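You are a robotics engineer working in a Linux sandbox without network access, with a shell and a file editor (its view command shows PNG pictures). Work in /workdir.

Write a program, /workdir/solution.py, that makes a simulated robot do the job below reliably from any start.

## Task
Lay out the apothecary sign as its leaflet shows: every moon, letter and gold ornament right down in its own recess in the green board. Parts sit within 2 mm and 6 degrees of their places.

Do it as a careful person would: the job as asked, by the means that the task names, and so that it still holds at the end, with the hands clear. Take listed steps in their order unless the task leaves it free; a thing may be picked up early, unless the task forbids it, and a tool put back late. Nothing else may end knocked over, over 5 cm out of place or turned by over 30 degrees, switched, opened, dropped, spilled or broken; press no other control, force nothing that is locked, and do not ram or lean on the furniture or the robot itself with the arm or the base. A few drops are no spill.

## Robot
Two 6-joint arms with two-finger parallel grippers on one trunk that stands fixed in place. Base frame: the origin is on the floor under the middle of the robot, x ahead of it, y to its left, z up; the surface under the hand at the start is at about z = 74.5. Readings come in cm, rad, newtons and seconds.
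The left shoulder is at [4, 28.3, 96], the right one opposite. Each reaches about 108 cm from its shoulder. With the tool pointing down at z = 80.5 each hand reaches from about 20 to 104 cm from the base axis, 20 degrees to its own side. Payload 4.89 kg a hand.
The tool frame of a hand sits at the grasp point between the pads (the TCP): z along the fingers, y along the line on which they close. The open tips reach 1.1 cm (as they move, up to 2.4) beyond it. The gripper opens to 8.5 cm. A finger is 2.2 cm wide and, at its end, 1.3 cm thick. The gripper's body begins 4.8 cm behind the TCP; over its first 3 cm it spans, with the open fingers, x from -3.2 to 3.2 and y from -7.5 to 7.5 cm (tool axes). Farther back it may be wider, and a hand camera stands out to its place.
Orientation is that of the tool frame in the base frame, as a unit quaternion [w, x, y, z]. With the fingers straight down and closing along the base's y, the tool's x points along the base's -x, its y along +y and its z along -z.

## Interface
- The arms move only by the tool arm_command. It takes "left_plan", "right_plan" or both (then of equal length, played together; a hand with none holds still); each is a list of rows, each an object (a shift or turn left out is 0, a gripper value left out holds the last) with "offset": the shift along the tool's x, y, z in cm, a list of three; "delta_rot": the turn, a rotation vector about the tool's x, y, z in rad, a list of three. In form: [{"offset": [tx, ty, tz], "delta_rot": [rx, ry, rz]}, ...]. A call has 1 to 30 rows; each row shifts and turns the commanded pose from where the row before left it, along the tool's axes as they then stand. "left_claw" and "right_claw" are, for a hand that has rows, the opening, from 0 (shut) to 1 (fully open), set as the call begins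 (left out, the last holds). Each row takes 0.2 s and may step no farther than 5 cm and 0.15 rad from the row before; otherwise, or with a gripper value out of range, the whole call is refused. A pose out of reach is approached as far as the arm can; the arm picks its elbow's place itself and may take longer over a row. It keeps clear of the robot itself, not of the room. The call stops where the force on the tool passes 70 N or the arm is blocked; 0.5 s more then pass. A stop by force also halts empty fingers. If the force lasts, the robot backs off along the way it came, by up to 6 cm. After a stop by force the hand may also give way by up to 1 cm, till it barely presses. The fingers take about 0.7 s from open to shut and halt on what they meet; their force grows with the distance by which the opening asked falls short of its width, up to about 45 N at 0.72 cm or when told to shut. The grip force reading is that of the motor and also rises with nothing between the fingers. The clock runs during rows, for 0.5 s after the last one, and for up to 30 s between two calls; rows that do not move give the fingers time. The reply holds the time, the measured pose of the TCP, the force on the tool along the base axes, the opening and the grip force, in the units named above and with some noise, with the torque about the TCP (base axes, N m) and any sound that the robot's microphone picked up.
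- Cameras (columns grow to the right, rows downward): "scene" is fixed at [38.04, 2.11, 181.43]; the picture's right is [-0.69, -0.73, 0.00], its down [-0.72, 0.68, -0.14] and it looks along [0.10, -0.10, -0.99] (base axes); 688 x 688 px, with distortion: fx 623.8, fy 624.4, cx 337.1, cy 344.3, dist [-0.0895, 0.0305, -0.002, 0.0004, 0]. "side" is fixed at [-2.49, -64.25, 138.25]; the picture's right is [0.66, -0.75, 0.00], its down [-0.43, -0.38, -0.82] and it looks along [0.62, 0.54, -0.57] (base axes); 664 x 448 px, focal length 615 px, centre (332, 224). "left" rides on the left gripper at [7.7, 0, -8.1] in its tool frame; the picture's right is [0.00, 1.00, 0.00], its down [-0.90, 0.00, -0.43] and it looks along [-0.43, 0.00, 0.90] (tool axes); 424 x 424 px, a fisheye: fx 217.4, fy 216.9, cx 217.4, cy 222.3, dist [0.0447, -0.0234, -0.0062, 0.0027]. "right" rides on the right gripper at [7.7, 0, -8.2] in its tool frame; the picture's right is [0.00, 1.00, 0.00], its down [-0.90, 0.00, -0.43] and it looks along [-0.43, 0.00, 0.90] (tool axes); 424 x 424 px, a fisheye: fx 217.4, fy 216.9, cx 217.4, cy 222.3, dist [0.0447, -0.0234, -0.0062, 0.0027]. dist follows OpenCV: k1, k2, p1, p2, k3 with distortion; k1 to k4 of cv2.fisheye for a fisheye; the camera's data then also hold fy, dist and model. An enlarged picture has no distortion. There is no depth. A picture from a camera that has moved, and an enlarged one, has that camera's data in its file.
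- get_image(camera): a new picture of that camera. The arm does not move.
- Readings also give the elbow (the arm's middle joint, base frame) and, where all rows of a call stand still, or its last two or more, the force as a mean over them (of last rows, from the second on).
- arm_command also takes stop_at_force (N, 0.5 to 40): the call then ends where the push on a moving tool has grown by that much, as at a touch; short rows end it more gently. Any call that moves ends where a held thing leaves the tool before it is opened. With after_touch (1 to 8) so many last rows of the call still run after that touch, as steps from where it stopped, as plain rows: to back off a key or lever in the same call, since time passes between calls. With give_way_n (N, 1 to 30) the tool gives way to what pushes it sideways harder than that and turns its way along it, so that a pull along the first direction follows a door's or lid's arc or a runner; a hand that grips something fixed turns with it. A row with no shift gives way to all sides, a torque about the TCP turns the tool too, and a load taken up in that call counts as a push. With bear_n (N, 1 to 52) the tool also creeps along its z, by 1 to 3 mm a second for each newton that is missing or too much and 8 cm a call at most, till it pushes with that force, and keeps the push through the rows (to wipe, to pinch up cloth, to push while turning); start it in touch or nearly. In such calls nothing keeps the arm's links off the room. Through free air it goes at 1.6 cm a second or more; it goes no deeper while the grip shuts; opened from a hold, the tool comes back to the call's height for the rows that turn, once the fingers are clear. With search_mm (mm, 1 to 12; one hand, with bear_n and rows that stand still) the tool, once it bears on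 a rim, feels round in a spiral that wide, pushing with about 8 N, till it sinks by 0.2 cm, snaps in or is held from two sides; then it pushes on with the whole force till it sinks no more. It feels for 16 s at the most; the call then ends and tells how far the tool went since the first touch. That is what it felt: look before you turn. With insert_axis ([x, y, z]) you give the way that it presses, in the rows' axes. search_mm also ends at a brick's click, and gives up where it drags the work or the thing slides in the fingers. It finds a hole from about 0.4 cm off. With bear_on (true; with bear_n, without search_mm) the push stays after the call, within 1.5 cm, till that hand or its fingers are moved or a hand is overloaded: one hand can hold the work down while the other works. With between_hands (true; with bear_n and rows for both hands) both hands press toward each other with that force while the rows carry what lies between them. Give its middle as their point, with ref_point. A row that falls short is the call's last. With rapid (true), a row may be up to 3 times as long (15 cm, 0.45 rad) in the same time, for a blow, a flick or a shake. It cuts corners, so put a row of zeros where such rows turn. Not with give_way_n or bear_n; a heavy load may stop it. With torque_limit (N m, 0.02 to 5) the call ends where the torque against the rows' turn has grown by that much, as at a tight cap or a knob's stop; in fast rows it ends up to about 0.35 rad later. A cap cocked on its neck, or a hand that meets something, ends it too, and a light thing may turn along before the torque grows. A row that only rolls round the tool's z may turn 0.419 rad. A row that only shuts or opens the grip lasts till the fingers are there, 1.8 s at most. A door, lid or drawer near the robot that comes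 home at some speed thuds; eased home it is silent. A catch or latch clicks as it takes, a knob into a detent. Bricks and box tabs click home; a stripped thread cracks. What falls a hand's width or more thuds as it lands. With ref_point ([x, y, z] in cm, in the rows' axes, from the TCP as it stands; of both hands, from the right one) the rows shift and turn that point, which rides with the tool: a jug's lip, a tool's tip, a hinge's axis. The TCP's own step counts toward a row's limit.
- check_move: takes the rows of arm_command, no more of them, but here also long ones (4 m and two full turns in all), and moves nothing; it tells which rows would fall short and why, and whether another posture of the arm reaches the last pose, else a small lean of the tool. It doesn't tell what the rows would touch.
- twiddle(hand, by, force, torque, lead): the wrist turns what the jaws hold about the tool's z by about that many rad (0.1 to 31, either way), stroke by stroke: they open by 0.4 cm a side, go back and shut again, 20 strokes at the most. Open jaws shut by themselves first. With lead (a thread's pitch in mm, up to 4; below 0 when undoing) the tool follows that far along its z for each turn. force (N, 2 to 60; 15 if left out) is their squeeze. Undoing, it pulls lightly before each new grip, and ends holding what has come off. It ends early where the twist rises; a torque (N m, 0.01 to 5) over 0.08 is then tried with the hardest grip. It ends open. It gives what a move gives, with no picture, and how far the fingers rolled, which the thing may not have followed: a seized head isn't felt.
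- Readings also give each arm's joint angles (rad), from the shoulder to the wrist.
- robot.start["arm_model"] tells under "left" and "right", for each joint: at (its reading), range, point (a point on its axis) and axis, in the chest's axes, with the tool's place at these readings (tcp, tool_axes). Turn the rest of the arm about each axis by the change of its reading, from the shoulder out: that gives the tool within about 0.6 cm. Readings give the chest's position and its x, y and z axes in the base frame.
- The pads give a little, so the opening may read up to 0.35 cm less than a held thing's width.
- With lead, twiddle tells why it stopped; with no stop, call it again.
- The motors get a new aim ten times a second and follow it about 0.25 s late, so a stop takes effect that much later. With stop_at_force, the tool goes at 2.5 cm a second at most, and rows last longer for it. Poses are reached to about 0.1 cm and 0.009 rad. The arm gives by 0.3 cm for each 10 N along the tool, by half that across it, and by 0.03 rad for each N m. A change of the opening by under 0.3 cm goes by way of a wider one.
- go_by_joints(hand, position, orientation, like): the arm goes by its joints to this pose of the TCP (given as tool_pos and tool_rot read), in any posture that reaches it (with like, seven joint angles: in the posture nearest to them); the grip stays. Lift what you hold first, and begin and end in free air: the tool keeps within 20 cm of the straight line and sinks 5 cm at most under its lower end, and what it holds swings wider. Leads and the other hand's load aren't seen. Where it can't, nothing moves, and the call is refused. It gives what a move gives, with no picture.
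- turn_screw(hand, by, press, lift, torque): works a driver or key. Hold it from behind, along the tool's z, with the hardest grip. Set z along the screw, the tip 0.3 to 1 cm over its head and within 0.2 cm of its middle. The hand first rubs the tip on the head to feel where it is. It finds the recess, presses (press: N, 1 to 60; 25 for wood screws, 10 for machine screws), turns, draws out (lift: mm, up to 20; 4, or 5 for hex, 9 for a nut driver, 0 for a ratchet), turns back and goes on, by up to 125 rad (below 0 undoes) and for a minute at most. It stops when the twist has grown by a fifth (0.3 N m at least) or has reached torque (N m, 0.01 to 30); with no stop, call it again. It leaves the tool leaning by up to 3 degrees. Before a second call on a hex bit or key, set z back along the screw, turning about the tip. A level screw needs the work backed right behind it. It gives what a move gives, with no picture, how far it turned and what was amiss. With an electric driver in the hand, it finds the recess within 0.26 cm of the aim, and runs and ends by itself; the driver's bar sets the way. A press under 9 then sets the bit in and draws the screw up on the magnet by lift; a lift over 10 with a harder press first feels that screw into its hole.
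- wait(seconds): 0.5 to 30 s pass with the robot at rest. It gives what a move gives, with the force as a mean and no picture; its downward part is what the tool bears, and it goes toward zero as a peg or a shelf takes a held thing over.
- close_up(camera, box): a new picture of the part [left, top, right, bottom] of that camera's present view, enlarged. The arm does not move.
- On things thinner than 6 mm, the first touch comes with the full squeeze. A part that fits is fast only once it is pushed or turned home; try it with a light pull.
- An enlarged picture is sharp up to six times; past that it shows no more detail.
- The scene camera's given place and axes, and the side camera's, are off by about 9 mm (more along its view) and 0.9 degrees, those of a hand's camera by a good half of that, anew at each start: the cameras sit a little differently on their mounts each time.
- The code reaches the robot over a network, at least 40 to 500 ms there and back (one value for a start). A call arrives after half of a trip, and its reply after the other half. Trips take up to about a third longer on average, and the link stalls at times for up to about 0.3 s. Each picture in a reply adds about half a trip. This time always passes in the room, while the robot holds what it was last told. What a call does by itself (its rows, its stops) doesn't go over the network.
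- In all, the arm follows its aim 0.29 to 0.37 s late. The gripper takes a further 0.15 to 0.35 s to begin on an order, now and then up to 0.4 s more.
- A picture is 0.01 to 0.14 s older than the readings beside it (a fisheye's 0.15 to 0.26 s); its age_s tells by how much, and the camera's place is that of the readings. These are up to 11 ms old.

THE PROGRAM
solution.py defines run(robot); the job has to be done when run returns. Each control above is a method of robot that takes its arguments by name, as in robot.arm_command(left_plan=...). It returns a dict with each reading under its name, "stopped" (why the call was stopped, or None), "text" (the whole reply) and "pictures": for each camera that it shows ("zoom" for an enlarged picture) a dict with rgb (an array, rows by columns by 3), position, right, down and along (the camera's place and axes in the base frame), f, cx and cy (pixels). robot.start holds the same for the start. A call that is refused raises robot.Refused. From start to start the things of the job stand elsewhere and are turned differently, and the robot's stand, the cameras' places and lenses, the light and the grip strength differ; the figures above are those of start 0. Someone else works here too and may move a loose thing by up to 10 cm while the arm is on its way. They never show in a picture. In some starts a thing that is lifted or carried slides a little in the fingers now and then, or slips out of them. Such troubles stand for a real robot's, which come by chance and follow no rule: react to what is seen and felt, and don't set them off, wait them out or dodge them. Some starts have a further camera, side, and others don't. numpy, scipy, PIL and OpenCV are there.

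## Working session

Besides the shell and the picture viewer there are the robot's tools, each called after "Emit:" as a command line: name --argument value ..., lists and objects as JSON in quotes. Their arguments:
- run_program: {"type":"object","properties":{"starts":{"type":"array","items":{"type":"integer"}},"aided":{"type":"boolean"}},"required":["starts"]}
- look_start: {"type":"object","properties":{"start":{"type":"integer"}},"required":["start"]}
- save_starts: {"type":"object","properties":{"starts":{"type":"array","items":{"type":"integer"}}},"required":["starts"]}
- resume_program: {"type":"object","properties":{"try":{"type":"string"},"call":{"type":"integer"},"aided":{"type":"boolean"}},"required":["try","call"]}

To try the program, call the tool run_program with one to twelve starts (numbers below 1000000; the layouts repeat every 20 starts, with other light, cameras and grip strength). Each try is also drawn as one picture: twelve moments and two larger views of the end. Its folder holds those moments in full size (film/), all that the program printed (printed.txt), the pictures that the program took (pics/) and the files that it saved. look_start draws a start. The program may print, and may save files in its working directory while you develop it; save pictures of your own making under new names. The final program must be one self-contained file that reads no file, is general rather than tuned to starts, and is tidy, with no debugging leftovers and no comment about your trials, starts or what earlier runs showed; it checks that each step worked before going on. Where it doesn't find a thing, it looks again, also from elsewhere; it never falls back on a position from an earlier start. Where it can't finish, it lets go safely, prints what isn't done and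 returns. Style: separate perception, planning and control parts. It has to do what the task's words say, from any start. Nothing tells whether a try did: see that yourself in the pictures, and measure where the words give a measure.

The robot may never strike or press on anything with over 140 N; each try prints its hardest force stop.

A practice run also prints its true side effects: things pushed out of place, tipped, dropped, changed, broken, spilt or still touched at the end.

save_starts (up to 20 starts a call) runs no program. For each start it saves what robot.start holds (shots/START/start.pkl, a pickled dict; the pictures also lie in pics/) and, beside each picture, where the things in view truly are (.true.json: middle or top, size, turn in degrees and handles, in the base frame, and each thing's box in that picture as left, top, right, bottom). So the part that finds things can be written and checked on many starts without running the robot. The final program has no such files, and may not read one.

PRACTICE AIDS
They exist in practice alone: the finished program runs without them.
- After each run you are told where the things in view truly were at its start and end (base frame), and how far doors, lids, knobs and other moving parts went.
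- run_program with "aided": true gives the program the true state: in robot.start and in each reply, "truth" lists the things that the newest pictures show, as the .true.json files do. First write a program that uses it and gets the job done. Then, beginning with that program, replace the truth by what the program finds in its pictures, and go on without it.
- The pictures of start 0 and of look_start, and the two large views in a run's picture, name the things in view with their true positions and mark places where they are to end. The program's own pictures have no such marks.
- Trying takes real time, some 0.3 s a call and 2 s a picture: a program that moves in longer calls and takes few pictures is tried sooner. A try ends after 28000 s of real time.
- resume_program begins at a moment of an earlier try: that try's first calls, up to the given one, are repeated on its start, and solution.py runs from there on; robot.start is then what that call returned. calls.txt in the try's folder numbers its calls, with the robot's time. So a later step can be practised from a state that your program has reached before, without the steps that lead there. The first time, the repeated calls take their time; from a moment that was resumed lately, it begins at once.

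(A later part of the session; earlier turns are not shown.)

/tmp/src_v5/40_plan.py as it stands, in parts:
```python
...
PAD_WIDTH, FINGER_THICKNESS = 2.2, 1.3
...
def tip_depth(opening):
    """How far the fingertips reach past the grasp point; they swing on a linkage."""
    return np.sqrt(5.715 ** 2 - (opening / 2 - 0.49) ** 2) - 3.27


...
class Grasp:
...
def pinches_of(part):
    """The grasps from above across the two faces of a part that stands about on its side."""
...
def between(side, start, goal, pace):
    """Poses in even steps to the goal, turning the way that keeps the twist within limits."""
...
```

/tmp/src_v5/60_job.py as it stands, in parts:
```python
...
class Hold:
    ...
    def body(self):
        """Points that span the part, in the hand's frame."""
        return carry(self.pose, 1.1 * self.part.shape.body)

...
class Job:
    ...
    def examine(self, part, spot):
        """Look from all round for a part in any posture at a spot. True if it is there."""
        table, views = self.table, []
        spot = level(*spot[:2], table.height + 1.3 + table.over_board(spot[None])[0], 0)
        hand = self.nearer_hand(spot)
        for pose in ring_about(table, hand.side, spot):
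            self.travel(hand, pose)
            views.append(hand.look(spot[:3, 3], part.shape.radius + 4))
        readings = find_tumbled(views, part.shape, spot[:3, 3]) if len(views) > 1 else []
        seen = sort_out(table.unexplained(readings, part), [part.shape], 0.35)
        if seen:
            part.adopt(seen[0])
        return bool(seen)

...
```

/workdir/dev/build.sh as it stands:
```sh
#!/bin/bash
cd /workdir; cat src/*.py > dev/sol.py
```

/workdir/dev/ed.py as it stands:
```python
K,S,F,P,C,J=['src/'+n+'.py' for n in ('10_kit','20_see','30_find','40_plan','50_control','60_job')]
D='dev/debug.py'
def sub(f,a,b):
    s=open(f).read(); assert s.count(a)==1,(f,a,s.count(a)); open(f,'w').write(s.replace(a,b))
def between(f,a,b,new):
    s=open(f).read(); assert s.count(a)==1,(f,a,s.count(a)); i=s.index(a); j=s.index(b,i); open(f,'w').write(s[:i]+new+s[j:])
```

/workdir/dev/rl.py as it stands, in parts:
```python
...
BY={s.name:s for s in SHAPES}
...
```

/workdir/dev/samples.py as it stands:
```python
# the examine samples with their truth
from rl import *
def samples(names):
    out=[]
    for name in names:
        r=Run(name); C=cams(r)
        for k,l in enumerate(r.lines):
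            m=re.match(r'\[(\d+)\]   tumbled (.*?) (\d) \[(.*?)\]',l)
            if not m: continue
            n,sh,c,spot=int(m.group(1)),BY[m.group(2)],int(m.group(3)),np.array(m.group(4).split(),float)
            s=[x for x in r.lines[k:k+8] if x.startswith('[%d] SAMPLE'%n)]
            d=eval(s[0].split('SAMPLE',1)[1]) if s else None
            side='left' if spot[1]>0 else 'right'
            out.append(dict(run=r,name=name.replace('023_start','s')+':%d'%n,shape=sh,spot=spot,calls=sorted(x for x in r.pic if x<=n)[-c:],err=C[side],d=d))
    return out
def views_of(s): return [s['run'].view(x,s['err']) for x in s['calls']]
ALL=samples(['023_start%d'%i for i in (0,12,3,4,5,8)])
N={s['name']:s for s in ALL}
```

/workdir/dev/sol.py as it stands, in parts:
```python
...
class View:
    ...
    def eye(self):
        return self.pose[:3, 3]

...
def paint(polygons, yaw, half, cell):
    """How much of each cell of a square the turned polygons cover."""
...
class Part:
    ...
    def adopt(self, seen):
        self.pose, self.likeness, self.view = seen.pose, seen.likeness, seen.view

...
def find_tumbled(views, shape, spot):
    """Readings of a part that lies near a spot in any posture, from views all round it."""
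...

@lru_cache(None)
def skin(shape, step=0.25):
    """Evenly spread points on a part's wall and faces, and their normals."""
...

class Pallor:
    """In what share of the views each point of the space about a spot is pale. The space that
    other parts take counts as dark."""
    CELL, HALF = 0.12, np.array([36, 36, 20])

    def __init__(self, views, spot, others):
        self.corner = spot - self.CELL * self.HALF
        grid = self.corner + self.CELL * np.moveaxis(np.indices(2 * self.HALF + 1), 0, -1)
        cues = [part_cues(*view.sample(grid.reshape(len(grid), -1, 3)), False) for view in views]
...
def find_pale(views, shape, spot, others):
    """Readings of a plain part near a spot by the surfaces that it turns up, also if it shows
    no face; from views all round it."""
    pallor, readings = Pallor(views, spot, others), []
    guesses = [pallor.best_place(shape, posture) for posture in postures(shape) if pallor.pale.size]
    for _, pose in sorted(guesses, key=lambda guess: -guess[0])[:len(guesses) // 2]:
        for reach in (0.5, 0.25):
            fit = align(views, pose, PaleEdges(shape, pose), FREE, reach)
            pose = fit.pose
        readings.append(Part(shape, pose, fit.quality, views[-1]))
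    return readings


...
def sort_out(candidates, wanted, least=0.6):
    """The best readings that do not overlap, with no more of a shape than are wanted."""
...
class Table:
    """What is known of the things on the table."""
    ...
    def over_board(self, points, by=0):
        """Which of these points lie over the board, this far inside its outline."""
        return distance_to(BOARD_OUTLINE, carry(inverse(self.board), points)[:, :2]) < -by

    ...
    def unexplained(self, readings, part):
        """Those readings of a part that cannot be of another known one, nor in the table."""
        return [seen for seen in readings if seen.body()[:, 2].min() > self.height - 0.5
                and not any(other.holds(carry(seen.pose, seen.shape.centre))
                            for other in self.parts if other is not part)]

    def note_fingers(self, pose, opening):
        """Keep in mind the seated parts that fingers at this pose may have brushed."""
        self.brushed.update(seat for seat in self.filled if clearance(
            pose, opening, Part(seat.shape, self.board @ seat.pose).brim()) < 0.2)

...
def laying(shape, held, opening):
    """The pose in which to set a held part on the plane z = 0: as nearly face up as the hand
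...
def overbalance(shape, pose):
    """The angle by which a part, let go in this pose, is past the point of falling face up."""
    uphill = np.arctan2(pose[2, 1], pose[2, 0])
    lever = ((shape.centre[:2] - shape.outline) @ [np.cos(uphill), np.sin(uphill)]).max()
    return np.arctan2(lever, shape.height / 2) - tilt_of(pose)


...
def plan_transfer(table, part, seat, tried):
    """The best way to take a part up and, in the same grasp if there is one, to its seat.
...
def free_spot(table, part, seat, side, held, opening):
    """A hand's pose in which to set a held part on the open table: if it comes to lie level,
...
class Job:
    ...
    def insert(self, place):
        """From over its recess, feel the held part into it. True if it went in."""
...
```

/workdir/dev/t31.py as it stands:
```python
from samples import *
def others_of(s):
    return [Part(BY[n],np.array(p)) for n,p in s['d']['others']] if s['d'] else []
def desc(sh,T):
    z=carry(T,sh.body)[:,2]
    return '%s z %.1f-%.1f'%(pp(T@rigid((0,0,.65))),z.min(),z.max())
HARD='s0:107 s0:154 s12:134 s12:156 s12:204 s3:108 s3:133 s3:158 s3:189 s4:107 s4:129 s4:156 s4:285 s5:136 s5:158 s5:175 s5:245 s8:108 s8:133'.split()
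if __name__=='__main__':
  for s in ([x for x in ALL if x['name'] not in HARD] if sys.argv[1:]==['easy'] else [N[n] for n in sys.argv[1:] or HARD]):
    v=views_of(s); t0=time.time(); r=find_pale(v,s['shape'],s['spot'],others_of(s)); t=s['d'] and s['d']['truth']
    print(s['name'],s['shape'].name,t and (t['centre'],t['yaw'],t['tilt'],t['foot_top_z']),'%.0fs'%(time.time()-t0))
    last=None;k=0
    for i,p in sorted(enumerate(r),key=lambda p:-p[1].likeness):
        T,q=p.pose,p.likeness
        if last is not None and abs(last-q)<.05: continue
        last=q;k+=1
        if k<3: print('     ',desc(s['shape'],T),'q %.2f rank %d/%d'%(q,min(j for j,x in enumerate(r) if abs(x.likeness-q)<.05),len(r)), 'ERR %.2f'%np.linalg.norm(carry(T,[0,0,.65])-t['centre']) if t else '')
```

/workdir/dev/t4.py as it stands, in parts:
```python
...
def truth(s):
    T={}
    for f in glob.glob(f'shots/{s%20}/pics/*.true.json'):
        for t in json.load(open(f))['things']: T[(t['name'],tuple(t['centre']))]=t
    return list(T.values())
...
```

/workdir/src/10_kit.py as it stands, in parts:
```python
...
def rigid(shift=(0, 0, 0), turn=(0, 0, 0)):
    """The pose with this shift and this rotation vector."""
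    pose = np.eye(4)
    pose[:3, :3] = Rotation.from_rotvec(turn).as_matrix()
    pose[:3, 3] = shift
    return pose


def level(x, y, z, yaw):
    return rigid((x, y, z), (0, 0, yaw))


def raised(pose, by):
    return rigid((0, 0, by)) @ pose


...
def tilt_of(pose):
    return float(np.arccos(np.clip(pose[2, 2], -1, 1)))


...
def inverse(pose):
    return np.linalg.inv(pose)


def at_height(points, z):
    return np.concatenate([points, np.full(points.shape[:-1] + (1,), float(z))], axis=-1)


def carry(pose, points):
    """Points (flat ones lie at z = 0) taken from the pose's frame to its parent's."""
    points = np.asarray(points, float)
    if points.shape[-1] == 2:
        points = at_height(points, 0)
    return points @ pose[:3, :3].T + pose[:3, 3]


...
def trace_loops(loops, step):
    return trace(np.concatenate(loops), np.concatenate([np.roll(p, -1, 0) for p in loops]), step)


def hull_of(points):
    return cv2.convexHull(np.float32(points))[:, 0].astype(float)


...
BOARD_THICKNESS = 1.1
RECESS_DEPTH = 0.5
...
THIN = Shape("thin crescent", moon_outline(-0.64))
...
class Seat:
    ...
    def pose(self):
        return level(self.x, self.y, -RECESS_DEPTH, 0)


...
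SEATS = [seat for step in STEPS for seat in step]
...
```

```bash
cd /workdir; cat > dev/t32.py <<'EOF'
from rl import *
s=5
tr=truth(s); tb=[t for t in tr if 'board' in t['name']][0]
B=level(tb['centre'][0],tb['centre'][1],75.6,np.radians(tb['yaw']))
t=Table(B,level(85.3,-3.7,74.5,np.radians(-93.6)))
t.extent=hull_of(np.array([[48,35],[81,25],[74,-32],[60,-43],[48,-34]]))
def rest(T,shape,z): return raised(T,z-carry(T,shape.body)[:,2].min())
for name in ('thin crescent','crescent','thick crescent','half moon','gibbous moon','letter I','letter F','letter S'):
  for spin,tilt,xy,z in [(90,90,(62,27),74.5),(-90,90,(62,27),74.5),(90,90,(62,3),75.6),(-90,90,(62,3),75.6),(-75,90,(62,3),75.1),(70,65,(62,3),75.1),(90,43,(62,3),75.1),(-90,43,(62,3),75.1)]:
    sh=BY[name]; seat=[x for x in SEATS if x.shape is sh][0]
    p=Part(sh,rest(level(*xy,0,0.4)@rigid(turn=(np.radians(tilt),0,0))@level(0,0,0,np.radians(spin)),sh,z)); t.loose=[p]
    t0=time.time(); pl=plan_transfer(t,p,seat,[]); t1=time.time()
    if pl is None: print(name,spin,tilt,z,None); continue
    held=inverse(pl.grasp.pose); laid=laying(sh,held,pl.grasp.width); g=free_spot(t,p,seat,pl.side,held,pl.grasp.width)
    print('%-14s%4d%4d %.1f'%(name,spin,tilt,z),pl.side[0],'w%.2f m%.2f s%.2f'%(pl.grasp.width,pl.grasp.merit,pl.score),'pick t%.0f'%np.degrees(tilt_of(p.pose@pl.grasp.pose)),'put',g is not None and 't%.0f'%np.degrees(tilt_of(g)),'rest %.0f over %.0f'%(np.degrees(tilt_of(laid)),np.degrees(overbalance(sh,laid))),'low %.2f'%carry(laid,sh.body)[:,2].min(),flush=True)
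EOF
timeout 500 python3 dev/t32.py; cat /tmp/e.txt
```

```text
thin crescent   90  90 74.5 l w3.62 m-0.45 s-5.24 pick t36 put t42 rest 12 over 29 low -0.30
thin crescent  -90  90 74.5 l w1.30 m-2.32 s-6.93 pick t0 put t13 rest 77 over -33 low 0.03
thin crescent   90  90 75.6 r w3.62 m-0.45 s-5.27 pick t36 put t54 rest 0 over 67 low -0.12
thin crescent  -90  90 75.6 l w1.30 m-2.32 s-7.05 pick t0 put t13 rest 77 over -33 low 0.03
thin crescent  -75  90 75.1 l w1.30 m-0.76 s-5.48 pick t0 put t29 rest 61 over -3 low 0.06
thin crescent 70 65 75.1 None
thin crescent   90  43 75.1 l w3.62 m0.01 s-4.67 pick t11 put t42 rest 12 over 29 low -0.14
thin crescent  -90  43 75.1 l w3.62 m-0.10 s-4.81 pick t11 put t42 rest 12 over 32 low -0.10
crescent        90  90 74.5 l w4.09 m-0.44 s-5.20 pick t36 put t42 rest 12 over 39 low -0.30
crescent       -90  90 74.5 l w1.30 m-1.26 s-5.87 pick t0 put t26 rest 64 over -13 low 0.00
crescent        90  90 75.6 r w4.09 m-0.44 s-5.22 pick t36 put t54 rest 0 over 68 low -0.13
crescent       -90  90 75.6 l w1.30 m-1.26 s-5.98 pick t0 put t26 rest 64 over -13 low 0.00
crescent       -75  90 75.1 l w1.30 m0.02 s-4.71 pick t0 put t38 rest 52 over 11 low -0.01
crescent        70  65 75.1 l w1.30 m-0.73 s-5.55 pick t25 put t42 rest 48 over 5 low -0.01
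crescent        90  43 75.1 l w4.09 m-0.01 s-4.69 pick t11 put t42 rest 12 over 39 low -0.17
crescent       -90  43 75.1 l w4.09 m-0.06 s-4.82 pick t9 put t34 rest 0 over 51 low -0.23
thick crescent  90  90 74.5 l w4.28 m-0.40 s-5.15 pick t36 put t42 rest 12 over 45 low -0.28
thick crescent -90  90 74.5 l w1.30 m-0.60 s-5.21 pick t0 put t35 rest 55 over -0 low 0.04
thick crescent  90  90 75.6 r w4.28 m-0.40 s-5.17 pick t36 put t54 rest 0 over 69 low -0.13
thick crescent -90  90 75.6 l w1.30 m-0.60 s-5.32 pick t0 put t35 rest 55 over -0 low 0.04
thick crescent -75  90 75.1 l w1.30 m0.32 s-4.40 pick t0 put t45 rest 45 over 20 low -0.01
thick crescent  70  65 75.1 l w1.30 m-0.27 s-4.92 pick t25 put t45 rest 45 over 14 low -0.11
thick crescent  90  43 75.1 l w4.28 m-0.01 s-4.69 pick t11 put t42 rest 12 over 45 low -0.21
thick crescent -90  43 75.1 l w4.28 m-0.12 s-4.81 pick t11 put t42 rest 12 over 42 low -0.05
half moon       90  90 74.5 l w1.30 m0.18 s-4.44 pick t0 put t42 rest 48 over 14 low 0.05
half moon      -90  90 74.5 l w1.30 m-0.22 s-4.83 pick t0 put t42 rest 48 over 7 low 0.05
half moon       90  90 75.6 l w1.30 m0.18 s-4.55 pick t0 put t42 rest 48 over 14 low 0.05
half moon      -90  90 75.6 l w1.30 m-0.22 s-4.95 pick t0 put t42 rest 48 over 7 low 0.05
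half moon      -75  90 75.1 l w1.30 m0.52 s-4.21 pick t0 put t42 rest 48 over 17 low 0.04
half moon       70  65 75.1 l w1.30 m0.13 s-4.53 pick t25 put t45 rest 45 over 19 low -0.10
half moon       90  43 75.1 l w4.38 m0.03 s-4.64 pick t11 put t42 rest 12 over 50 low -0.26
half moon      -90  43 75.1 l w4.38 m-0.07 s-4.76 pick t11 put t42 rest 12 over 43 low -0.04
gibbous moon    90  90 74.5 l w1.30 m0.52 s-4.09 pick t0 put t48 rest 42 over 27 low 0.03
gibbous moon   -90  90 74.5 l w1.30 m0.52 s-4.09 pick t0 put t48 rest 42 over 26 low 0.03
gibbous moon    90  90 75.6 l w1.30 m0.52 s-4.20 pick t0 put t48 rest 42 over 27 low 0.03
gibbous moon   -90  90 75.6 l w1.30 m0.52 s-4.20 pick t0 put t48 rest 42 over 26 low 0.03
gibbous moon   -75  90 75.1 l w1.30 m0.52 s-4.20 pick t0 put t48 rest 42 over 27 low -0.03
gibbous moon    70  65 75.1 l w1.30 m0.33 s-4.30 pick t25 put t48 rest 42 over 28 low -0.08
gibbous moon    90  43 75.1 l w4.40 m0.32 s-4.36 pick t11 put t42 rest 12 over 57 low -0.28
gibbous moon   -90  43 75.1 l w4.40 m0.32 s-4.36 pick t11 put t42 rest 12 over 55 low -0.09
letter I        90  90 74.5 l w3.30 m0.30 s-4.51 pick t36 put t42 rest 12 over 40 low -0.30
letter I       -90  90 74.5 l w3.30 m0.28 s-4.53 pick t36 put t42 rest 12 over 40 low -0.30
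letter I        90  90 75.6 r w3.30 m0.30 s-4.53 pick t36 put t54 rest 0 over 71 low -0.11
letter I       -90  90 75.6 r w3.30 m0.28 s-4.55 pick t36 put t54 rest 0 over 71 low -0.11
letter I       -75  90 75.1 l w1.30 m0.08 s-4.65 pick t0 put t45 rest 45 over 17 low -0.04
letter I        70  65 75.1 l w3.30 m0.64 s-4.25 pick t20 put t42 rest 12 over 40 low -0.28
letter I        90  43 75.1 l w3.30 m0.84 s-3.85 pick t11 put t42 rest 12 over 40 low -0.15
letter I       -90  43 75.1 l w3.30 m0.84 s-3.85 pick t11 put t42 rest 12 over 40 low -0.15
letter F        90  90 74.5 l w1.98 m0.29 s-4.47 pick t36 put t42 rest 12 over 42 low -0.30
letter F       -90  90 74.5 l w1.30 m0.47 s-4.15 pick t0 put t38 rest 52 over 16 low 0.09
letter F        90  90 75.6 r w1.98 m0.29 s-4.49 pick t36 put t54 rest 0 over 74 low -0.08
letter F       -90  90 75.6 l w1.30 m0.47 s-4.26 pick t0 put t38 rest 52 over 16 low 0.09
letter F       -75  90 75.1 l w1.30 m0.32 s-4.41 pick t0 put t45 rest 45 over 19 low -0.05
letter F        70  65 75.1 l w1.98 m0.55 s-4.26 pick t20 put t42 rest 12 over 42 low -0.30
letter F        90  43 75.1 l w1.98 m0.64 s-4.04 pick t11 put t42 rest 12 over 42 low -0.30
letter F       -90  43 75.1 l w3.30 m0.47 s-4.21 pick t11 put t42 rest 12 over 55 low -0.30
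letter S        90  90 74.5 l w1.30 m0.32 s-4.29 pick t0 put t45 rest 45 over 19 low -0.08
letter S       -90  90 74.5 l w1.30 m0.32 s-4.29 pick t0 put t45 rest 45 over 17 low 0.04
letter S        90  90 75.6 l w1.30 m0.32 s-4.40 pick t0 put t45 rest 45 over 19 low -0.08
letter S       -90  90 75.6 l w1.30 m0.32 s-4.40 pick t0 put t45 rest 45 over 17 low 0.04
letter S       -75  90 75.1 l w1.30 m0.52 s-4.20 pick t0 put t42 rest 48 over 17 low -0.01
letter S        70  65 75.1 l w1.30 m0.33 s-4.31 pick t25 put t45 rest 45 over 23 low -0.16
letter S        90  43 75.1 l w3.30 m0.43 s-4.27 pick t12 put t42 rest 12 over 50 low -0.20
letter S       -90  43 75.1 l w3.30 m0.43 s-4.27 pick t12 put t42 rest 12 over 52 low -0.23
s0:131 crescent ([64.7, -7.7, 76.2], -134.0, 180, [75.6, 76.9]) 18s
      (64.73 -7.71 76.20 y-133.6 t0.3) z 75.5-76.9 q 0.76 rank 0/43 ERR 0.03
      (65.40 -8.32 75.82 y141.1 t95.2) z 74.0-77.0 q 0.38 rank 2/43 ERR 1.01
s0:179 thick crescent ([58.8, -13.0, 76.2], 88.0, 0, [75.6, 76.9]) 19s
      (58.82 -13.07 76.21 y88.2 t0.6) z 75.5-76.9 q 0.80 rank 0/43 ERR 0.07
      (58.54 -12.82 76.01 y-100.6 t101.2) z 74.9-77.1 q 0.37 rank 4/43 ERR 0.37
s0:201 thick crescent ([64.7, -13.1, 76.2], 152.0, 180, [75.6, 76.9]) 18s
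      (64.63 -13.17 76.23 y152.1 t0.3) z 75.6-76.9 q 0.71 rank 0/43 ERR 0.10
      (64.39 -13.18 76.62 y142.8 t47.5) z 75.2-77.8 q 0.40 rank 37/43 ERR 0.53
s0:226 letter F ([58.0, -14.0, 76.2], -117.0, 180, [75.6, 76.9]) 36s
      (58.00 -14.06 76.20 y-116.7 t179.7) z 75.5-76.9 q 0.78 rank 0/69 ERR 0.06
      (57.98 -14.09 76.30 y-117.0 t132.5) z 74.9-77.7 q 0.47 rank 8/69 ERR 0.14
s12:112 thin crescent ([67.1, 2.1, 76.2], 115.0, 180, [75.6, 76.9]) 16s
      (67.08 2.08 76.19 y115.1 t0.1) z 75.5-76.8 q 0.61 rank 0/43 ERR 0.03
      (67.57 2.55 76.38 y164.8 t108.4) z 75.0-77.3 q 0.35 rank 4/43 ERR 0.68
s12:182 crescent ([68.4, 4.1, 76.2], -167.0, 180, [75.6, 76.9]) 14s
      (68.35 4.09 76.19 y-167.3 t0.9) z 75.5-76.9 q 0.67 rank 0/43 ERR 0.05
      (68.11 3.78 76.74 y177.5 t48.6) z 75.7-77.8 q 0.41 rank 11/43 ERR 0.69
s12:229 thick crescent ([68.5, 3.7, 76.3], 10.0, 180, [75.6, 76.9]) 12s
      (68.45 3.71 76.20 y9.4 t0.8) z 75.5-76.9 q 0.64 rank 0/43 ERR 0.12
      (68.48 3.99 76.12 y24.9 t88.3) z 75.1-77.1 q 0.33 rank 7/43 ERR 0.34
s12:251 thick crescent ([59.8, 0.2, 76.3], 70.0, 139, [74.8, 77.7]) 11s
      (59.75 0.20 76.32 y69.7 t42.1) z 75.2-77.7 q 0.64 rank 2/43 ERR 0.06
      (60.12 1.15 77.28 y-113.4 t50.2) z 75.8-78.5 q 0.38 rank 14/43 ERR 1.40
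s12:284 letter F ([66.8, 16.6, 76.3], 79.0, 180, [75.6, 76.9]) 19s
      (66.79 16.62 76.18 y78.7 t179.3) z 75.5-76.8 q 0.57 rank 0/69 ERR 0.12
      (66.79 16.61 76.15 y77.6 t177.7) z 75.5-76.9 q 0.39 rank 11/69 ERR 0.15
s3:213 letter F ([49.6, -5.5, 76.2], -111.0, 0, [75.6, 76.9]) 20s
      (49.64 -5.49 76.24 y-111.0 t0.4) z 75.6-76.9 q 0.76 rank 0/69 ERR 0.06
      (49.64 -5.48 76.24 y-110.9 t179.8) z 75.6-76.9 q 0.54 rank 39/69 ERR 0.06
s4:191 crescent ([49.9, -9.5, 76.2], 51.0, 0, [75.6, 76.9]) 10s
      (49.94 -9.49 76.19 y51.3 t0.4) z 75.5-76.8 q 0.77 rank 0/43 ERR 0.04
      (49.23 -9.16 76.46 y-10.4 t94.6) z 75.6-77.6 q 0.39 rank 2/43 ERR 0.80
s4:213 crescent ([65.3, 0.9, 75.7], -41.0, 0, [75.1, 76.4]) 10s
      (65.39 0.89 75.66 y-41.0 t0.3) z 75.0-76.3 q 0.69 rank 0/43 ERR 0.10
      (65.15 0.88 75.85 y-64.4 t94.5) z 75.0-76.8 q 0.39 rank 3/43 ERR 0.21
s4:237 crescent ([49.7, -9.7, 76.3], -85.0, 0, [75.6, 76.9]) 11s
      (49.72 -9.68 76.21 y-84.8 t0.3) z 75.5-76.9 q 0.79 rank 0/43 ERR 0.10
      (50.58 -9.63 75.91 y-161.4 t79.7) z 74.1-77.1 q 0.37 rank 3/43 ERR 0.96
s4:263 thick crescent ([59.9, 3.2, 76.2], -80.0, 0, [75.6, 76.9]) 11s
      (59.97 3.16 76.16 y-79.6 t0.1) z 75.5-76.8 q 0.83 rank 0/43 ERR 0.09
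      (59.71 3.08 76.15 y-66.7 t0.4) z 75.5-76.8 q 0.51 rank 2/43 ERR 0.23
s4:310 letter F ([48.0, -11.4, 76.8], 50.0, 36, [75.5, 78.1]) 23s
      (48.04 -11.36 76.79 y50.0 t36.0) z 75.5-78.0 q 0.70 rank 0/69 ERR 0.05
      (47.35 -12.30 75.19 y-129.6 t72.9) z 73.8-76.6 q 0.47 rank 8/69 ERR 1.95
s4:344 letter F ([57.8, 12.8, 76.3], -135.0, 0, [75.6, 76.9]) 21s
      (57.83 12.80 76.16 y-134.7 t0.3) z 75.5-76.8 q 0.77 rank 0/69 ERR 0.14
      (58.27 13.23 75.54 y-122.7 t91.2) z 74.3-76.8 q 0.45 rank 16/69 ERR 0.99
s5:71 letter I None 11s
      (66.30 -7.72 76.23 y54.5 t0.2) z 75.6-76.9 q 0.68 rank 0/43 
      (66.39 -7.56 76.05 y27.8 t87.5) z 75.1-77.0 q 0.40 rank 11/43 
s5:199 crescent ([61.2, -12.8, 76.2], 34.0, 0, [75.6, 76.9]) 9s
      (61.26 -12.67 76.21 y33.9 t0.9) z 75.5-76.9 q 0.75 rank 0/43 ERR 0.15
      (60.98 -12.63 76.43 y47.0 t85.2) z 75.6-77.3 q 0.40 rank 3/43 ERR 0.36
s5:221 crescent ([65.9, 4.2, 76.2], 15.0, 0, [75.6, 76.9]) 10s
      (65.88 4.30 76.23 y15.0 t0.3) z 75.6-76.9 q 0.74 rank 0/43 ERR 0.11
      (65.88 4.30 76.23 y15.1 t0.4) z 75.6-76.9 q 0.64 rank 37/43 ERR 0.11
s5:269 thick crescent ([65.2, 5.3, 76.2], 130.0, 0, [75.6, 76.9]) 10s
      (65.20 5.43 76.24 y130.2 t0.1) z 75.6-76.9 q 0.83 rank 0/43 ERR 0.14
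      (65.20 5.43 76.24 y130.4 t0.5) z 75.6-76.9 q 0.53 rank 33/43 ERR 0.14
s5:291 thick crescent ([64.5, -4.1, 76.2], -85.0, 0, [75.6, 76.9]) 11s
      (64.49 -3.97 76.19 y-85.4 t0.7) z 75.5-76.9 q 0.71 rank 0/43 ERR 0.13
      (64.47 -4.00 76.24 y-85.2 t3.6) z 75.5-77.0 q 0.49 rank 35/43 ERR 0.11
s5:317 letter F ([64.9, 3.4, 76.2], -37.0, 0, [75.6, 76.9]) 21s
      (64.91 3.54 76.26 y-37.1 t0.3) z 75.6-76.9 q 0.72 rank 0/69 ERR 0.15
      (64.91 3.54 76.25 y-37.1 t0.5) z 75.6-76.9 q 0.50 rank 39/69 ERR 0.15
s5:339 letter F ([68.2, -8.7, 76.2], 35.0, 0, [75.6, 76.9]) 35s
      (68.24 -8.60 76.25 y34.7 t0.9) z 75.6-76.9 q 0.73 rank 0/69 ERR 0.12
      (68.24 -8.61 76.25 y34.7 t0.8) z 75.6-76.9 q 0.61 rank 10/69 ERR 0.11
s8:160 thick crescent ([47.6, 10.0, 76.0], 149.0, 11, [75.0, 77.1]) 20s
      (47.61 9.96 76.00 y148.3 t10.2) z 75.1-77.0 q 0.71 rank 0/43 ERR 0.04
      (47.39 9.32 75.58 y43.1 t80.3) z 73.4-76.9 q 0.42 rank 2/43 ERR 0.83
s8:182 thick crescent ([53.8, -10.9, 76.2], 115.0, 0, [75.6, 76.9]) 19s
      (53.84 -10.93 76.24 y115.3 t0.3) z 75.6-76.9 q 0.74 rank 0/43 ERR 0.07
      (54.17 -10.47 76.57 y150.0 t48.9) z 74.9-77.8 q 0.39 rank 29/43 ERR 0.68
s8:207 letter F ([51.9, 0.6, 76.3], -23.0, 0, [75.6, 76.9]) 29s
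      (51.89 0.57 76.21 y-22.6 t0.2) z 75.6-76.9 q 0.71 rank 0/69 ERR 0.09
      (52.41 0.79 76.21 y-112.9 t179.9) z 75.6-76.9 q 0.41 rank 64/69 ERR 0.55
s8:229 letter F ([48.0, -4.2, 76.2], -162.0, 0, [75.6, 76.9]) 27s
      (48.06 -4.21 76.25 y-162.0 t0.2) z 75.6-76.9 q 0.70 rank 0/69 ERR 0.07
      (47.81 -4.71 76.24 y108.4 t179.6) z 75.6-76.9 q 0.41 rank 6/69 ERR 0.54
```

```bash
cd /workdir; python3 - <<'EOF'
import sys; sys.path.insert(0,'dev')
from ed import *
between(P,"def pinches_of(part):","def laying(",'''def pinches_of(part):
    """The grasps from about above across the two faces of a part that stands on its side."""
    shape, up = part.shape, part.pose[2, :3]
    width = (shape.height + shape.top) / 2
    upright = rigid(shape.centre, (0, 0, np.arctan2(up[1], up[0]))) @ rigid(turn=(0, np.pi / 2, 0))
    for yaw, pitch in product((np.pi / 2, -np.pi / 2), (0, 0.35, -0.35, 0.7, -0.7)):
        frame = upright @ level(0, 0, 0, yaw) @ rigid(turn=(0, pitch, 0))
        x, _, z = carry(inverse(frame), trace_loops([shape.outline], 0.1)[0]).T
        for aside, bite in product((0, 0.8, -0.8, 1.3, -1.3), (0.55, 0.8, 1.3)):
            top = z[abs(x - aside) < PAD_WIDTH / 3].max(initial=-np.inf)
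            if top > -np.inf:
                yield Grasp(frame @ rigid((aside, 0, top - bite + tip_depth(width))), width, 0,
                            0.4 * bite - 0.3 * abs(aside))


''')
EOF
grep -n "def laying" src/40_plan.py; dev/build.sh; sed -i "s/for name in (.*/for name in sys.argv[1:]:/; s/'pick t%.0f'%np.degrees(tilt_of(p.pose@pl.grasp.pose))/'pick t%.0f'%np.degrees(tilt_of(p.pose@pl.grasp.pose)),'c',carry(inverse(pl.grasp.pose),sh.centre)+[0,0,tip_depth(pl.grasp.width)]/" dev/t32.py; timeout 500 python3 dev/t32.py 'thin crescent' crescent 'thick crescent' 'half moon'
```

```text
250:def laying(shape, held, opening):
thin crescent   90  90 74.5 l w1.30 m-0.61 s-5.17 pick t40 c [-0.    0.   -0.74] put t45 rest 45 over 11 low -0.05
thin crescent  -90  90 74.5 l w1.30 m-0.33 s-4.93 pick t20 c [-0.    0.   -0.13] put t38 rest 52 over 9 low 0.03
thin crescent   90  90 75.6 r w1.30 m-0.61 s-5.25 pick t40 c [-0.    0.   -0.74] put t45 rest 45 over 11 low -0.05
thin crescent  -90  90 75.6 r w1.30 m-0.33 s-5.04 pick t20 c [-0.    0.   -0.13] put t38 rest 52 over 9 low 0.03
thin crescent  -75  90 75.1 l w1.30 m0.10 s-4.71 pick t20 c [-0.    0.   -0.32] put t45 rest 45 over 21 low -0.11
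thin crescent   70  65 75.1 l w1.30 m-1.39 s-7.11 pick t25 c [ 0.8  0.  -0.6] put t38 rest 52 over -5 low 0.03
thin crescent   90  43 75.1 l w3.62 m0.01 s-4.67 pick t11 c [-0.43 -0.   -0.11] put t42 rest 12 over 29 low -0.14
thin crescent  -90  43 75.1 l w3.62 m-0.10 s-4.81 pick t11 c [-0.55  0.    0.04] put t42 rest 12 over 32 low -0.10
crescent        90  90 74.5 l w1.30 m-0.27 s-4.78 pick t40 c [ 0.  -0.  -0.9] put t48 rest 42 over 18 low 0.01
crescent       -90  90 74.5 l w1.30 m0.20 s-4.36 pick t20 c [ 0.    0.   -0.09] put t45 rest 45 over 20 low 0.10
crescent        90  90 75.6 r w1.30 m-0.27 s-4.87 pick t40 c [ 0.  -0.  -0.9] put t48 rest 42 over 18 low 0.01
crescent       -90  90 75.6 r w1.30 m0.20 s-4.47 pick t20 c [ 0.    0.   -0.09] put t45 rest 45 over 20 low 0.10
crescent       -75  90 75.1 l w1.30 m0.22 s-4.50 pick t0 c [ 0.  -0.  -0.3] put t45 rest 45 over 18 low 0.04
crescent        70  65 75.1 l w1.30 m-0.08 s-5.21 pick t32 c [ 0.   0.  -0.9] put t48 rest 42 over 18 low 0.01
crescent        90  43 75.1 l w4.09 m-0.01 s-4.69 pick t11 c [-0.36 -0.   -0.22] put t42 rest 12 over 39 low -0.17
crescent       -90  43 75.1 l w4.09 m-0.06 s-4.82 pick t9 c [-0.45  0.    0.05] put t34 rest 0 over 51 low -0.23
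thick crescent  90  90 74.5 l w1.30 m0.03 s-4.52 pick t40 c [-0.    0.   -0.37] put t45 rest 45 over 18 low -0.02
thick crescent -90  90 74.5 l w1.30 m0.31 s-4.30 pick t20 c [0.   0.   0.21] put t38 rest 52 over 15 low -0.00
thick crescent  90  90 75.6 r w1.30 m0.03 s-4.60 pick t40 c [-0.    0.   -0.37] put t45 rest 45 over 18 low -0.02
thick crescent -90  90 75.6 r w1.30 m0.31 s-4.41 pick t20 c [0.   0.   0.21] put t38 rest 52 over 15 low -0.00
thick crescent -75  90 75.1 l w1.30 m0.32 s-4.40 pick t0 c [-0.   -0.   -0.26] put t45 rest 45 over 20 low -0.01
thick crescent  70  65 75.1 l w1.30 m0.02 s-4.63 pick t32 c [ 0.    0.   -0.87] put t48 rest 42 over 21 low -0.08
thick crescent  90  43 75.1 l w4.28 m-0.01 s-4.69 pick t11 c [-0.31 -0.   -0.29] put t42 rest 12 over 45 low -0.21
thick crescent -90  43 75.1 l w4.28 m-0.12 s-4.81 pick t11 c [-0.68  0.    0.22] put t42 rest 12 over 42 low -0.05
half moon       90  90 74.5 l w1.30 m0.20 s-4.34 pick t20 c [-0.   -0.   -0.46] put t45 rest 45 over 19 low -0.10
half moon      -90  90 74.5 l w1.30 m0.40 s-4.14 pick t20 c [-0.   -0.   -0.02] put t45 rest 45 over 22 low 0.03
half moon       90  90 75.6 r w1.30 m0.20 s-4.45 pick t20 c [-0.   -0.   -0.46] put t45 rest 45 over 19 low -0.10
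half moon      -90  90 75.6 r w1.30 m0.40 s-4.25 pick t20 c [-0.   -0.   -0.02] put t45 rest 45 over 22 low 0.03
half moon      -75  90 75.1 l w1.30 m0.52 s-4.21 pick t0 c [-0.   -0.    0.01] put t42 rest 48 over 17 low 0.04
half moon       70  65 75.1 l w1.30 m0.13 s-4.53 pick t25 c [ 0.    0.   -0.46] put t45 rest 45 over 19 low -0.10
half moon       90  43 75.1 l w4.38 m0.03 s-4.64 pick t11 c [-0.28 -0.   -0.33] put t42 rest 12 over 50 low -0.26
half moon      -90  43 75.1 l w4.38 m-0.07 s-4.76 pick t11 c [-0.7   0.    0.26] put t42 rest 12 over 43 low -0.04
```

```bash
cd /workdir; python3 - <<'EOF'
import sys; sys.path.insert(0,'dev')
from ed import *
between(F,"@lru_cache(None)\ndef skin(","class Pallor:",'''def face_points(shape, step):
    cover = paint([shape.outline] + shape.holes, 0, shape.radius, step)
    return step * (np.argwhere(cover.T > 0.5) - len(cover) // 2)


@lru_cache(None)
def skin(shape, step=0.25):
    """Evenly spread points on a part's wall and faces, and their normals."""
    rim, outward = trace_loops([shape.outline], step)
    face = face_points(shape, step)
    layers = [(at_height(rim, z), at_height(outward, 0))
              for z in np.arange(step / 2, shape.height, step)]
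    layers += [(at_height(face, z), at_height(0 * face, side))
               for z, side in ((0, -1), (shape.height, 1))]
    return tuple(np.concatenate(column) for column in zip(*layers))


''')
sub(F,'''    for _, pose in sorted(guesses, key=lambda guess: -guess[0])[:len(guesses) // 2]:''','''    for _, pose in sorted(guesses, key=lambda guess: -guess[0])[:30]:''')
sub(F,'''        readings.append(Part(shape, pose, fit.quality, views[-1]))''','''        readings.append(Part(shape, pose, 0.25 + 0.7 * fit.quality, views[-1]))''')
between(P,"def pinches_of(part):","def laying(",'''def pinches_of(part):
    """The grasps from about above across the two faces of a part that stands on its side,
    rated by how much of the faces the pads cover."""
    shape, up, step = part.shape, part.pose[2, :3], 0.1
    width, face = (shape.height + shape.top) / 2, face_points(shape, step)
    upright = rigid(shape.centre, (0, 0, np.arctan2(up[1], up[0]))) @ rigid(turn=(0, np.pi / 2, 0))
    for yaw, pitch in product((np.pi / 2, -np.pi / 2), (0, 0.35, -0.35, 0.7, -0.7)):
        frame = upright @ level(0, 0, 0, yaw) @ rigid(turn=(0, pitch, 0))
        x, _, z = carry(inverse(frame), face).T
        for aside, bite in product((0, 0.7, -0.7, 1.3, -1.3), (0.6, 0.9, 1.3)):
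            heights = z[abs(x - aside) < PAD_WIDTH / 2]
            tips = heights.max(initial=0) - bite
            area = np.sum(heights > tips + 0.15) * step ** 2
            if area > 0.4:
                yield Grasp(frame @ rigid((aside, 0, tips + tip_depth(width))), width, 0,
                            0.5 * min(area, 1.2) - 0.1)


''')
sub(P,'''        """Those readings of a part that cannot be of another known one, nor in the table."""
        return [seen for seen in readings if seen.body()[:, 2].min() > self.height - 0.5
''','''        """Those readings of a part that cannot be of another known one, nor in the ground."""
        def above_ground(points):
            floor = self.height + (BOARD_THICKNESS - RECESS_DEPTH) * self.over_board(points, 0.3)
            return (points[:, 2] > floor - 0.35).all()

        return [seen for seen in readings if above_ground(carry(seen.pose, skin(seen.shape)[0]))
''')
between(J,'''        readings = find_tumbled(views, part.shape, spot[:3, 3])''','''        if seen:
            part.adopt(seen[0])''','''        seen = table.recognise(part, views, spot[:3, 3]) if len(views) > 1 else []
''')
sub(P,'''    def note_fingers(''','''    def recognise(self, part, views, spot):
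        """The best reading, if any, of a part in any posture near a spot."""
        shape = part.shape
        readings = self.unexplained(find_tumbled(views, shape, spot), part)
        if not shape.gold and not sort_out(readings, [shape], 0.7):
            others = [other for other in self.parts if other is not part]
            readings += self.unexplained(find_pale(views, shape, spot, others), part)
        return sort_out(readings, [shape], 0.35 if shape.gold else 0.58)

    def note_fingers(''')
EOF
sed -n '/def examine/,/def search/p' src/60_job.py; dev/build.sh; timeout 500 python3 dev/t32.py 'thin crescent' crescent 'thick crescent' 'letter F' 'gold crest'
cat > dev/t33.py <<'EOF'
# recognise: positives and negatives
from samples import *
from t31 import others_of,desc,HARD
def table_of(s):
    d=s['d'] or next(x['d'] for x in ALL[ALL.index(s)-1::-1]+ALL if x['d'] and x['run'] is s['run'])
    t=Table(np.array(d['board'])); t.loose=[Part(BY[n],np.array(p)) for n,p in d['others']]; return t
if __name__=='__main__':
  mode=sys.argv[1]
  for s in [N[n] for n in sys.argv[2:] or HARD]:
    v=views_of(s); t=table_of(s); t0=time.time(); p=Part(s['shape'],np.eye(4)); tr=s['d'] and s['d']['truth']
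    r=t.recognise(p,v,s['spot'])
    print(s['name'],s['shape'].name,tr and (tr['centre'],tr['tilt'],tr['foot_top_z']),'%.0fs'%(time.time()-t0),r and '%s l %.2f'%(desc(p.shape,r[0].pose),r[0].likeness),'ERR %.2f'%np.linalg.norm(carry(r[0].pose,[0,0,.65])-tr['centre']) if tr and r else '',flush=True)
    if mode=='neg' and r:
        t.loose.append(r[0])
        for sh in (THIN,I):
            q=Part(sh,np.eye(4)); rs=t.unexplained(find_pale(v,sh,s['spot'],t.parts),q); ra=t.unexplained(find_tumbled(v,sh,s['spot']),q)
            print('     neg',sh.name,'B %.2f A %.2f'%(max([x.likeness for x in rs],default=0),max([x.likeness for x in ra],default=0)),flush=True)
EOF
export OMP_NUM_THREADS=1; (timeout 1500 python3 dev/t33.py neg s0:107 s0:154 s3:108 s3:133 s4:107 s5:158 s8:133 s8:108 s4:191 s3:213 > /tmp/e.txt 2>&1 &) ; timeout 450 python3 dev/t33.py pos
```

```text
    def examine(self, part, spot):
        """Look from all round for a part in any posture at a spot. True if it is there."""
        table, views = self.table, []
        spot = level(*spot[:2], table.height + 1.3 + table.over_board(spot[None])[0], 0)
        hand = self.nearer_hand(spot)
        for pose in ring_about(table, hand.side, spot):
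            self.travel(hand, pose)
            views.append(hand.look(spot[:3, 3], part.shape.radius + 4))
        seen = table.recognise(part, views, spot[:3, 3]) if len(views) > 1 else []
        if seen:
            part.adopt(seen[0])
        return bool(seen)

    def search(self, part):
thin crescent   90  90 74.5 l w3.62 m-0.45 s-5.24 pick t36 c [ 0.   -0.   -0.72] put t42 rest 12 over 29 low -0.30
thin crescent  -90  90 74.5 l w1.30 m-0.31 s-4.91 pick t20 c [-0.    0.   -0.09] put t38 rest 52 over 9 low 0.06
thin crescent   90  90 75.6 r w3.62 m-0.45 s-5.27 pick t36 c [-0.    0.   -0.72] put t54 rest 0 over 67 low -0.12
thin crescent  -90  90 75.6 r w1.30 m-0.31 s-5.02 pick t20 c [-0.    0.   -0.09] put t38 rest 52 over 9 low 0.06
thin crescent  -75  90 75.1 l w1.30 m0.04 s-4.77 pick t20 c [-0.    0.   -0.26] put t45 rest 45 over 21 low -0.07
thin crescent 70 65 75.1 None
thin crescent   90  43 75.1 l w3.62 m0.01 s-4.67 pick t11 c [-0.43 -0.   -0.11] put t42 rest 12 over 29 low -0.14
thin crescent  -90  43 75.1 l w3.62 m-0.10 s-4.81 pick t11 c [-0.55  0.    0.04] put t42 rest 12 over 32 low -0.10
crescent        90  90 74.5 l w1.30 m-0.38 s-4.94 pick t40 c [ 0.   -0.   -0.54] put t45 rest 45 over 15 low -0.03
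crescent       -90  90 74.5 l w1.30 m0.36 s-4.22 pick t20 c [0. 0. 0.] put t42 rest 48 over 17 low 0.04
crescent        90  90 75.6 r w1.30 m-0.38 s-5.02 pick t40 c [ 0.   -0.   -0.54] put t45 rest 45 over 15 low -0.03
crescent       -90  90 75.6 r w1.30 m0.36 s-4.33 pick t20 c [0. 0. 0.] put t42 rest 48 over 17 low 0.04
crescent       -75  90 75.1 l w1.30 m0.35 s-4.43 pick t20 c [-0.    0.   -0.15] put t48 rest 42 over 28 low 0.09
crescent        70  65 75.1 l w1.30 m-0.17 s-5.80 pick t32 c [ 0.7   0.   -0.94] put t48 rest 42 over 18 low -0.02
crescent        90  43 75.1 l w4.09 m-0.01 s-4.69 pick t11 c [-0.36 -0.   -0.22] put t42 rest 12 over 39 low -0.17
crescent       -90  43 75.1 l w4.09 m-0.06 s-4.82 pick t9 c [-0.45  0.    0.05] put t34 rest 0 over 51 low -0.23
thick crescent  90  90 74.5 l w1.30 m-0.05 s-4.58 pick t20 c [ 1.3  -0.   -0.61] put t45 rest 45 over 14 low -0.05
thick crescent -90  90 74.5 l w1.30 m0.38 s-4.16 pick t20 c [-0.    0.   -0.18] put t45 rest 45 over 22 low -0.05
thick crescent  90  90 75.6 r w1.30 m-0.05 s-4.69 pick t20 c [ 1.3  -0.   -0.61] put t45 rest 45 over 14 low -0.05
thick crescent -90  90 75.6 r w1.30 m0.38 s-4.27 pick t20 c [-0.    0.   -0.18] put t45 rest 45 over 22 low -0.05
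thick crescent -75  90 75.1 l w1.30 m0.50 s-4.22 pick t0 c [-0.    0.   -0.15] put t45 rest 45 over 20 low 0.07
thick crescent  70  65 75.1 l w1.30 m-0.12 s-4.79 pick t25 c [ 1.3   0.   -0.61] put t45 rest 45 over 14 low -0.05
thick crescent  90  43 75.1 l w4.28 m-0.01 s-4.69 pick t11 c [-0.31 -0.   -0.29] put t42 rest 12 over 45 low -0.21
thick crescent -90  43 75.1 l w4.28 m-0.12 s-4.81 pick t11 c [-0.68  0.    0.22] put t42 rest 12 over 42 low -0.05
letter F        90  90 74.5 l w1.30 m0.33 s-4.21 pick t20 c [ 0.    0.   -0.56] put t48 rest 42 over 25 low -0.04
letter F       -90  90 74.5 l w1.30 m0.50 s-4.11 pick t0 c [1.3  0.   0.04] put t45 rest 45 over 23 low 0.06
letter F        90  90 75.6 r w1.30 m0.33 s-4.32 pick t20 c [ 0.    0.   -0.56] put t48 rest 42 over 25 low -0.04
letter F       -90  90 75.6 l w1.30 m0.50 s-4.22 pick t0 c [1.3  0.   0.04] put t45 rest 45 over 23 low 0.06
letter F       -75  90 75.1 l w1.30 m0.49 s-4.24 pick t0 c [ 0.   -0.   -0.25] put t45 rest 45 over 19 low 0.01
letter F        70  65 75.1 l w1.98 m0.55 s-4.26 pick t20 c [-0.08  0.29 -0.61] put t42 rest 12 over 42 low -0.30
letter F        90  43 75.1 l w1.98 m0.64 s-4.04 pick t11 c [-0.08  0.29 -0.61] put t42 rest 12 over 42 low -0.30
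letter F       -90  43 75.1 l w3.30 m0.47 s-4.21 pick t11 c [-0.38  0.37 -0.19] put t42 rest 12 over 55 low -0.30
gold crest      90  90 74.5 l w1.31 m0.50 s-4.13 pick t0 c [-0.7  -0.   -2.48] put t64 rest 26 over 55 low 0.02
gold crest     -90  90 74.5 l w1.31 m0.50 s-4.11 pick t0 c [ 1.3   0.   -2.52] put t64 rest 26 over 55 low 0.02
gold crest      90  90 75.6 l w1.31 m0.50 s-4.24 pick t0 c [-0.7  -0.   -2.48] put t64 rest 26 over 55 low 0.02
gold crest     -90  90 75.6 l w1.31 m0.50 s-4.22 pick t0 c [ 1.3   0.   -2.52] put t64 rest 26 over 55 low 0.02
gold crest     -75  90 75.1 l w4.80 m0.44 s-4.22 pick t37 c [-0.72  0.55  0.2 ] put t70 rest 55 over 26 low -0.30
gold crest      70  65 75.1 l w4.80 m0.69 s-4.13 pick t23 c [-0.78  0.55  0.28] put t42 rest 12 over 69 low -0.30
gold crest      90  43 75.1 l w4.80 m0.81 s-3.88 pick t12 c [-0.78  0.55  0.28] put t42 rest 12 over 69 low -0.30
gold crest     -90  43 75.1 l w4.80 m0.81 s-3.88 pick t12 c [-0.72 -0.55  0.2 ] put t45 rest 10 over 71 low 0.07
s0:107 thin crescent ([63.0, -16.6, 76.3], 0, [75.6, 76.9]) 9s (62.93 -16.60 76.21 y41.8 t1.0) z 75.6-76.9 l 0.71 ERR 0.11
s0:154 crescent ([57.8, -9.4, 76.4], 90, [75.6, 77.2]) 9s (57.83 -9.45 76.40 y148.5 t93.8) z 75.5-77.3 l 0.80 ERR 0.06
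s12:134 thin crescent ([60.3, 2.0, 76.2], 90, [75.6, 76.8]) 8s (60.34 2.05 76.17 y100.4 t93.7) z 75.5-76.8 l 0.74 ERR 0.07
s12:156 thin crescent None 8s (60.17 1.80 76.17 y90.0 t86.0) z 75.5-76.8 l 0.72 
s12:204 crescent ([67.0, 11.2, 76.3], 116, [74.8, 77.9]) 8s (66.91 11.24 76.31 y-133.0 t68.3) z 75.3-77.8 l 0.62 ERR 0.10
s3:108 thin crescent ([52.1, -8.4, 76.2], 0, [75.6, 76.9]) 8s (52.14 -8.47 76.23 y150.5 t0.6) z 75.6-76.9 l 0.79 ERR 0.09
s3:133 crescent ([57.4, -2.3, 76.3], 180, [75.6, 76.9]) 9s (57.48 -2.34 76.21 y77.1 t0.2) z 75.6-76.9 l 0.79 ERR 0.13
s3:158 thick crescent ([54.4, 0.8, 76.6], 90, [75.6, 77.5]) 9s (54.74 0.99 76.47 y-133.5 t92.5) z 75.0-77.5 l 0.75 ERR 0.41
s3:189 thick crescent None 8s (50.24 28.11 75.38 y-124.3 t92.8) z 74.3-76.4 l 0.69 
s4:107 thin crescent ([59.1, 1.3, 76.2], 90, [75.6, 76.8]) 7s (59.19 1.27 76.09 y141.5 t92.8) z 75.5-76.7 l 0.78 ERR 0.15
s4:129 thin crescent None 7s (59.21 0.95 76.11 y154.4 t92.9) z 75.5-76.8 l 0.78 
s4:156 crescent ([60.4, 2.7, 76.1], 136, [74.8, 77.5]) 3s (60.49 2.60 76.17 y-152.7 t44.6) z 75.1-77.6 l 0.73 ERR 0.15
s4:285 thick crescent ([55.9, 9.6, 76.5], 65, [75.3, 77.8]) 9s (55.97 9.45 76.41 y-16.2 t112.9) z 75.0-77.6 l 0.71 ERR 0.19
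s5:136 thin crescent ([59.0, -5.2, 76.2], 44, [75.0, 77.3]) 2s (59.02 -5.14 76.22 y-91.5 t41.9) z 75.1-77.1 l 0.71 ERR 0.07
s5:158 thin crescent None 8s (58.84 -5.10 75.94 y-147.1 t92.5) z 75.1-76.6 l 0.75 
s5:175 thin crescent None 8s (58.87 -5.10 75.94 y-142.8 t93.5) z 75.0-76.6 l 0.75 
s5:245 crescent ([67.7, 8.2, 76.4], 87, [75.3, 77.5]) 9s (67.71 8.35 76.43 y169.1 t89.8) z 75.6-77.5 l 0.80 ERR 0.16
s8:108 thin crescent ([47.9, 31.8, 75.1], 90, [74.5, 75.7]) 8s (47.92 31.81 75.07 y-6.0 t92.1) z 74.4-75.7 l 0.76 ERR 0.03
s8:133 crescent ([56.0, -6.2, 76.2], 180, [75.6, 76.9]) 9s (56.03 -6.22 76.25 y160.2 t0.3) z 75.6-76.9 l 0.77 ERR 0.06
```

```bash
cd /workdir; sleep 45; cat /tmp/e.txt
```

```text
s0:107 thin crescent ([63.0, -16.6, 76.3], 0, [75.6, 76.9]) 9s (62.93 -16.60 76.21 y41.8 t1.0) z 75.6-76.9 l 0.71 ERR 0.11
     neg thin crescent B 0.40 A 0.35
     neg letter I B 0.39 A 0.00
s0:154 crescent ([57.8, -9.4, 76.4], 90, [75.6, 77.2]) 9s (57.83 -9.45 76.40 y148.5 t93.8) z 75.5-77.3 l 0.80 ERR 0.06
     neg thin crescent B 0.46 A -0.03
     neg letter I B 0.00 A -0.01
s3:108 thin crescent ([52.1, -8.4, 76.2], 0, [75.6, 76.9]) 7s (52.14 -8.47 76.23 y150.5 t0.6) z 75.6-76.9 l 0.79 ERR 0.09
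     neg thin crescent B 0.51 A 0.20
     neg letter I B 0.44 A 0.00
s3:133 crescent ([57.4, -2.3, 76.3], 180, [75.6, 76.9]) 8s (57.48 -2.34 76.21 y77.1 t0.2) z 75.6-76.9 l 0.79 ERR 0.13
     neg thin crescent B 0.45 A 0.31
     neg letter I B 0.40 A -0.03
s4:107 thin crescent ([59.1, 1.3, 76.2], 90, [75.6, 76.8]) 8s (59.19 1.27 76.09 y141.5 t92.8) z 75.5-76.7 l 0.78 ERR 0.15
     neg thin crescent B 0.40 A 0.03
     neg letter I B 0.37 A -0.09
s5:158 thin crescent None 8s (58.84 -5.10 75.94 y-147.1 t92.5) z 75.1-76.6 l 0.75 
     neg thin crescent B 0.50 A 0.07
     neg letter I B 0.36 A -0.12
s8:133 crescent ([56.0, -6.2, 76.2], 180, [75.6, 76.9]) 9s (56.03 -6.22 76.25 y160.2 t0.3) z 75.6-76.9 l 0.77 ERR 0.06
     neg thin crescent B 0.42 A 0.15
     neg letter I B 0.43 A -0.17
s8:108 thin crescent ([47.9, 31.8, 75.1], 90, [74.5, 75.7]) 7s (47.92 31.81 75.07 y-6.0 t92.1) z 74.4-75.7 l 0.76 ERR 0.03
     neg thin crescent B 0.00 A 0.00
```

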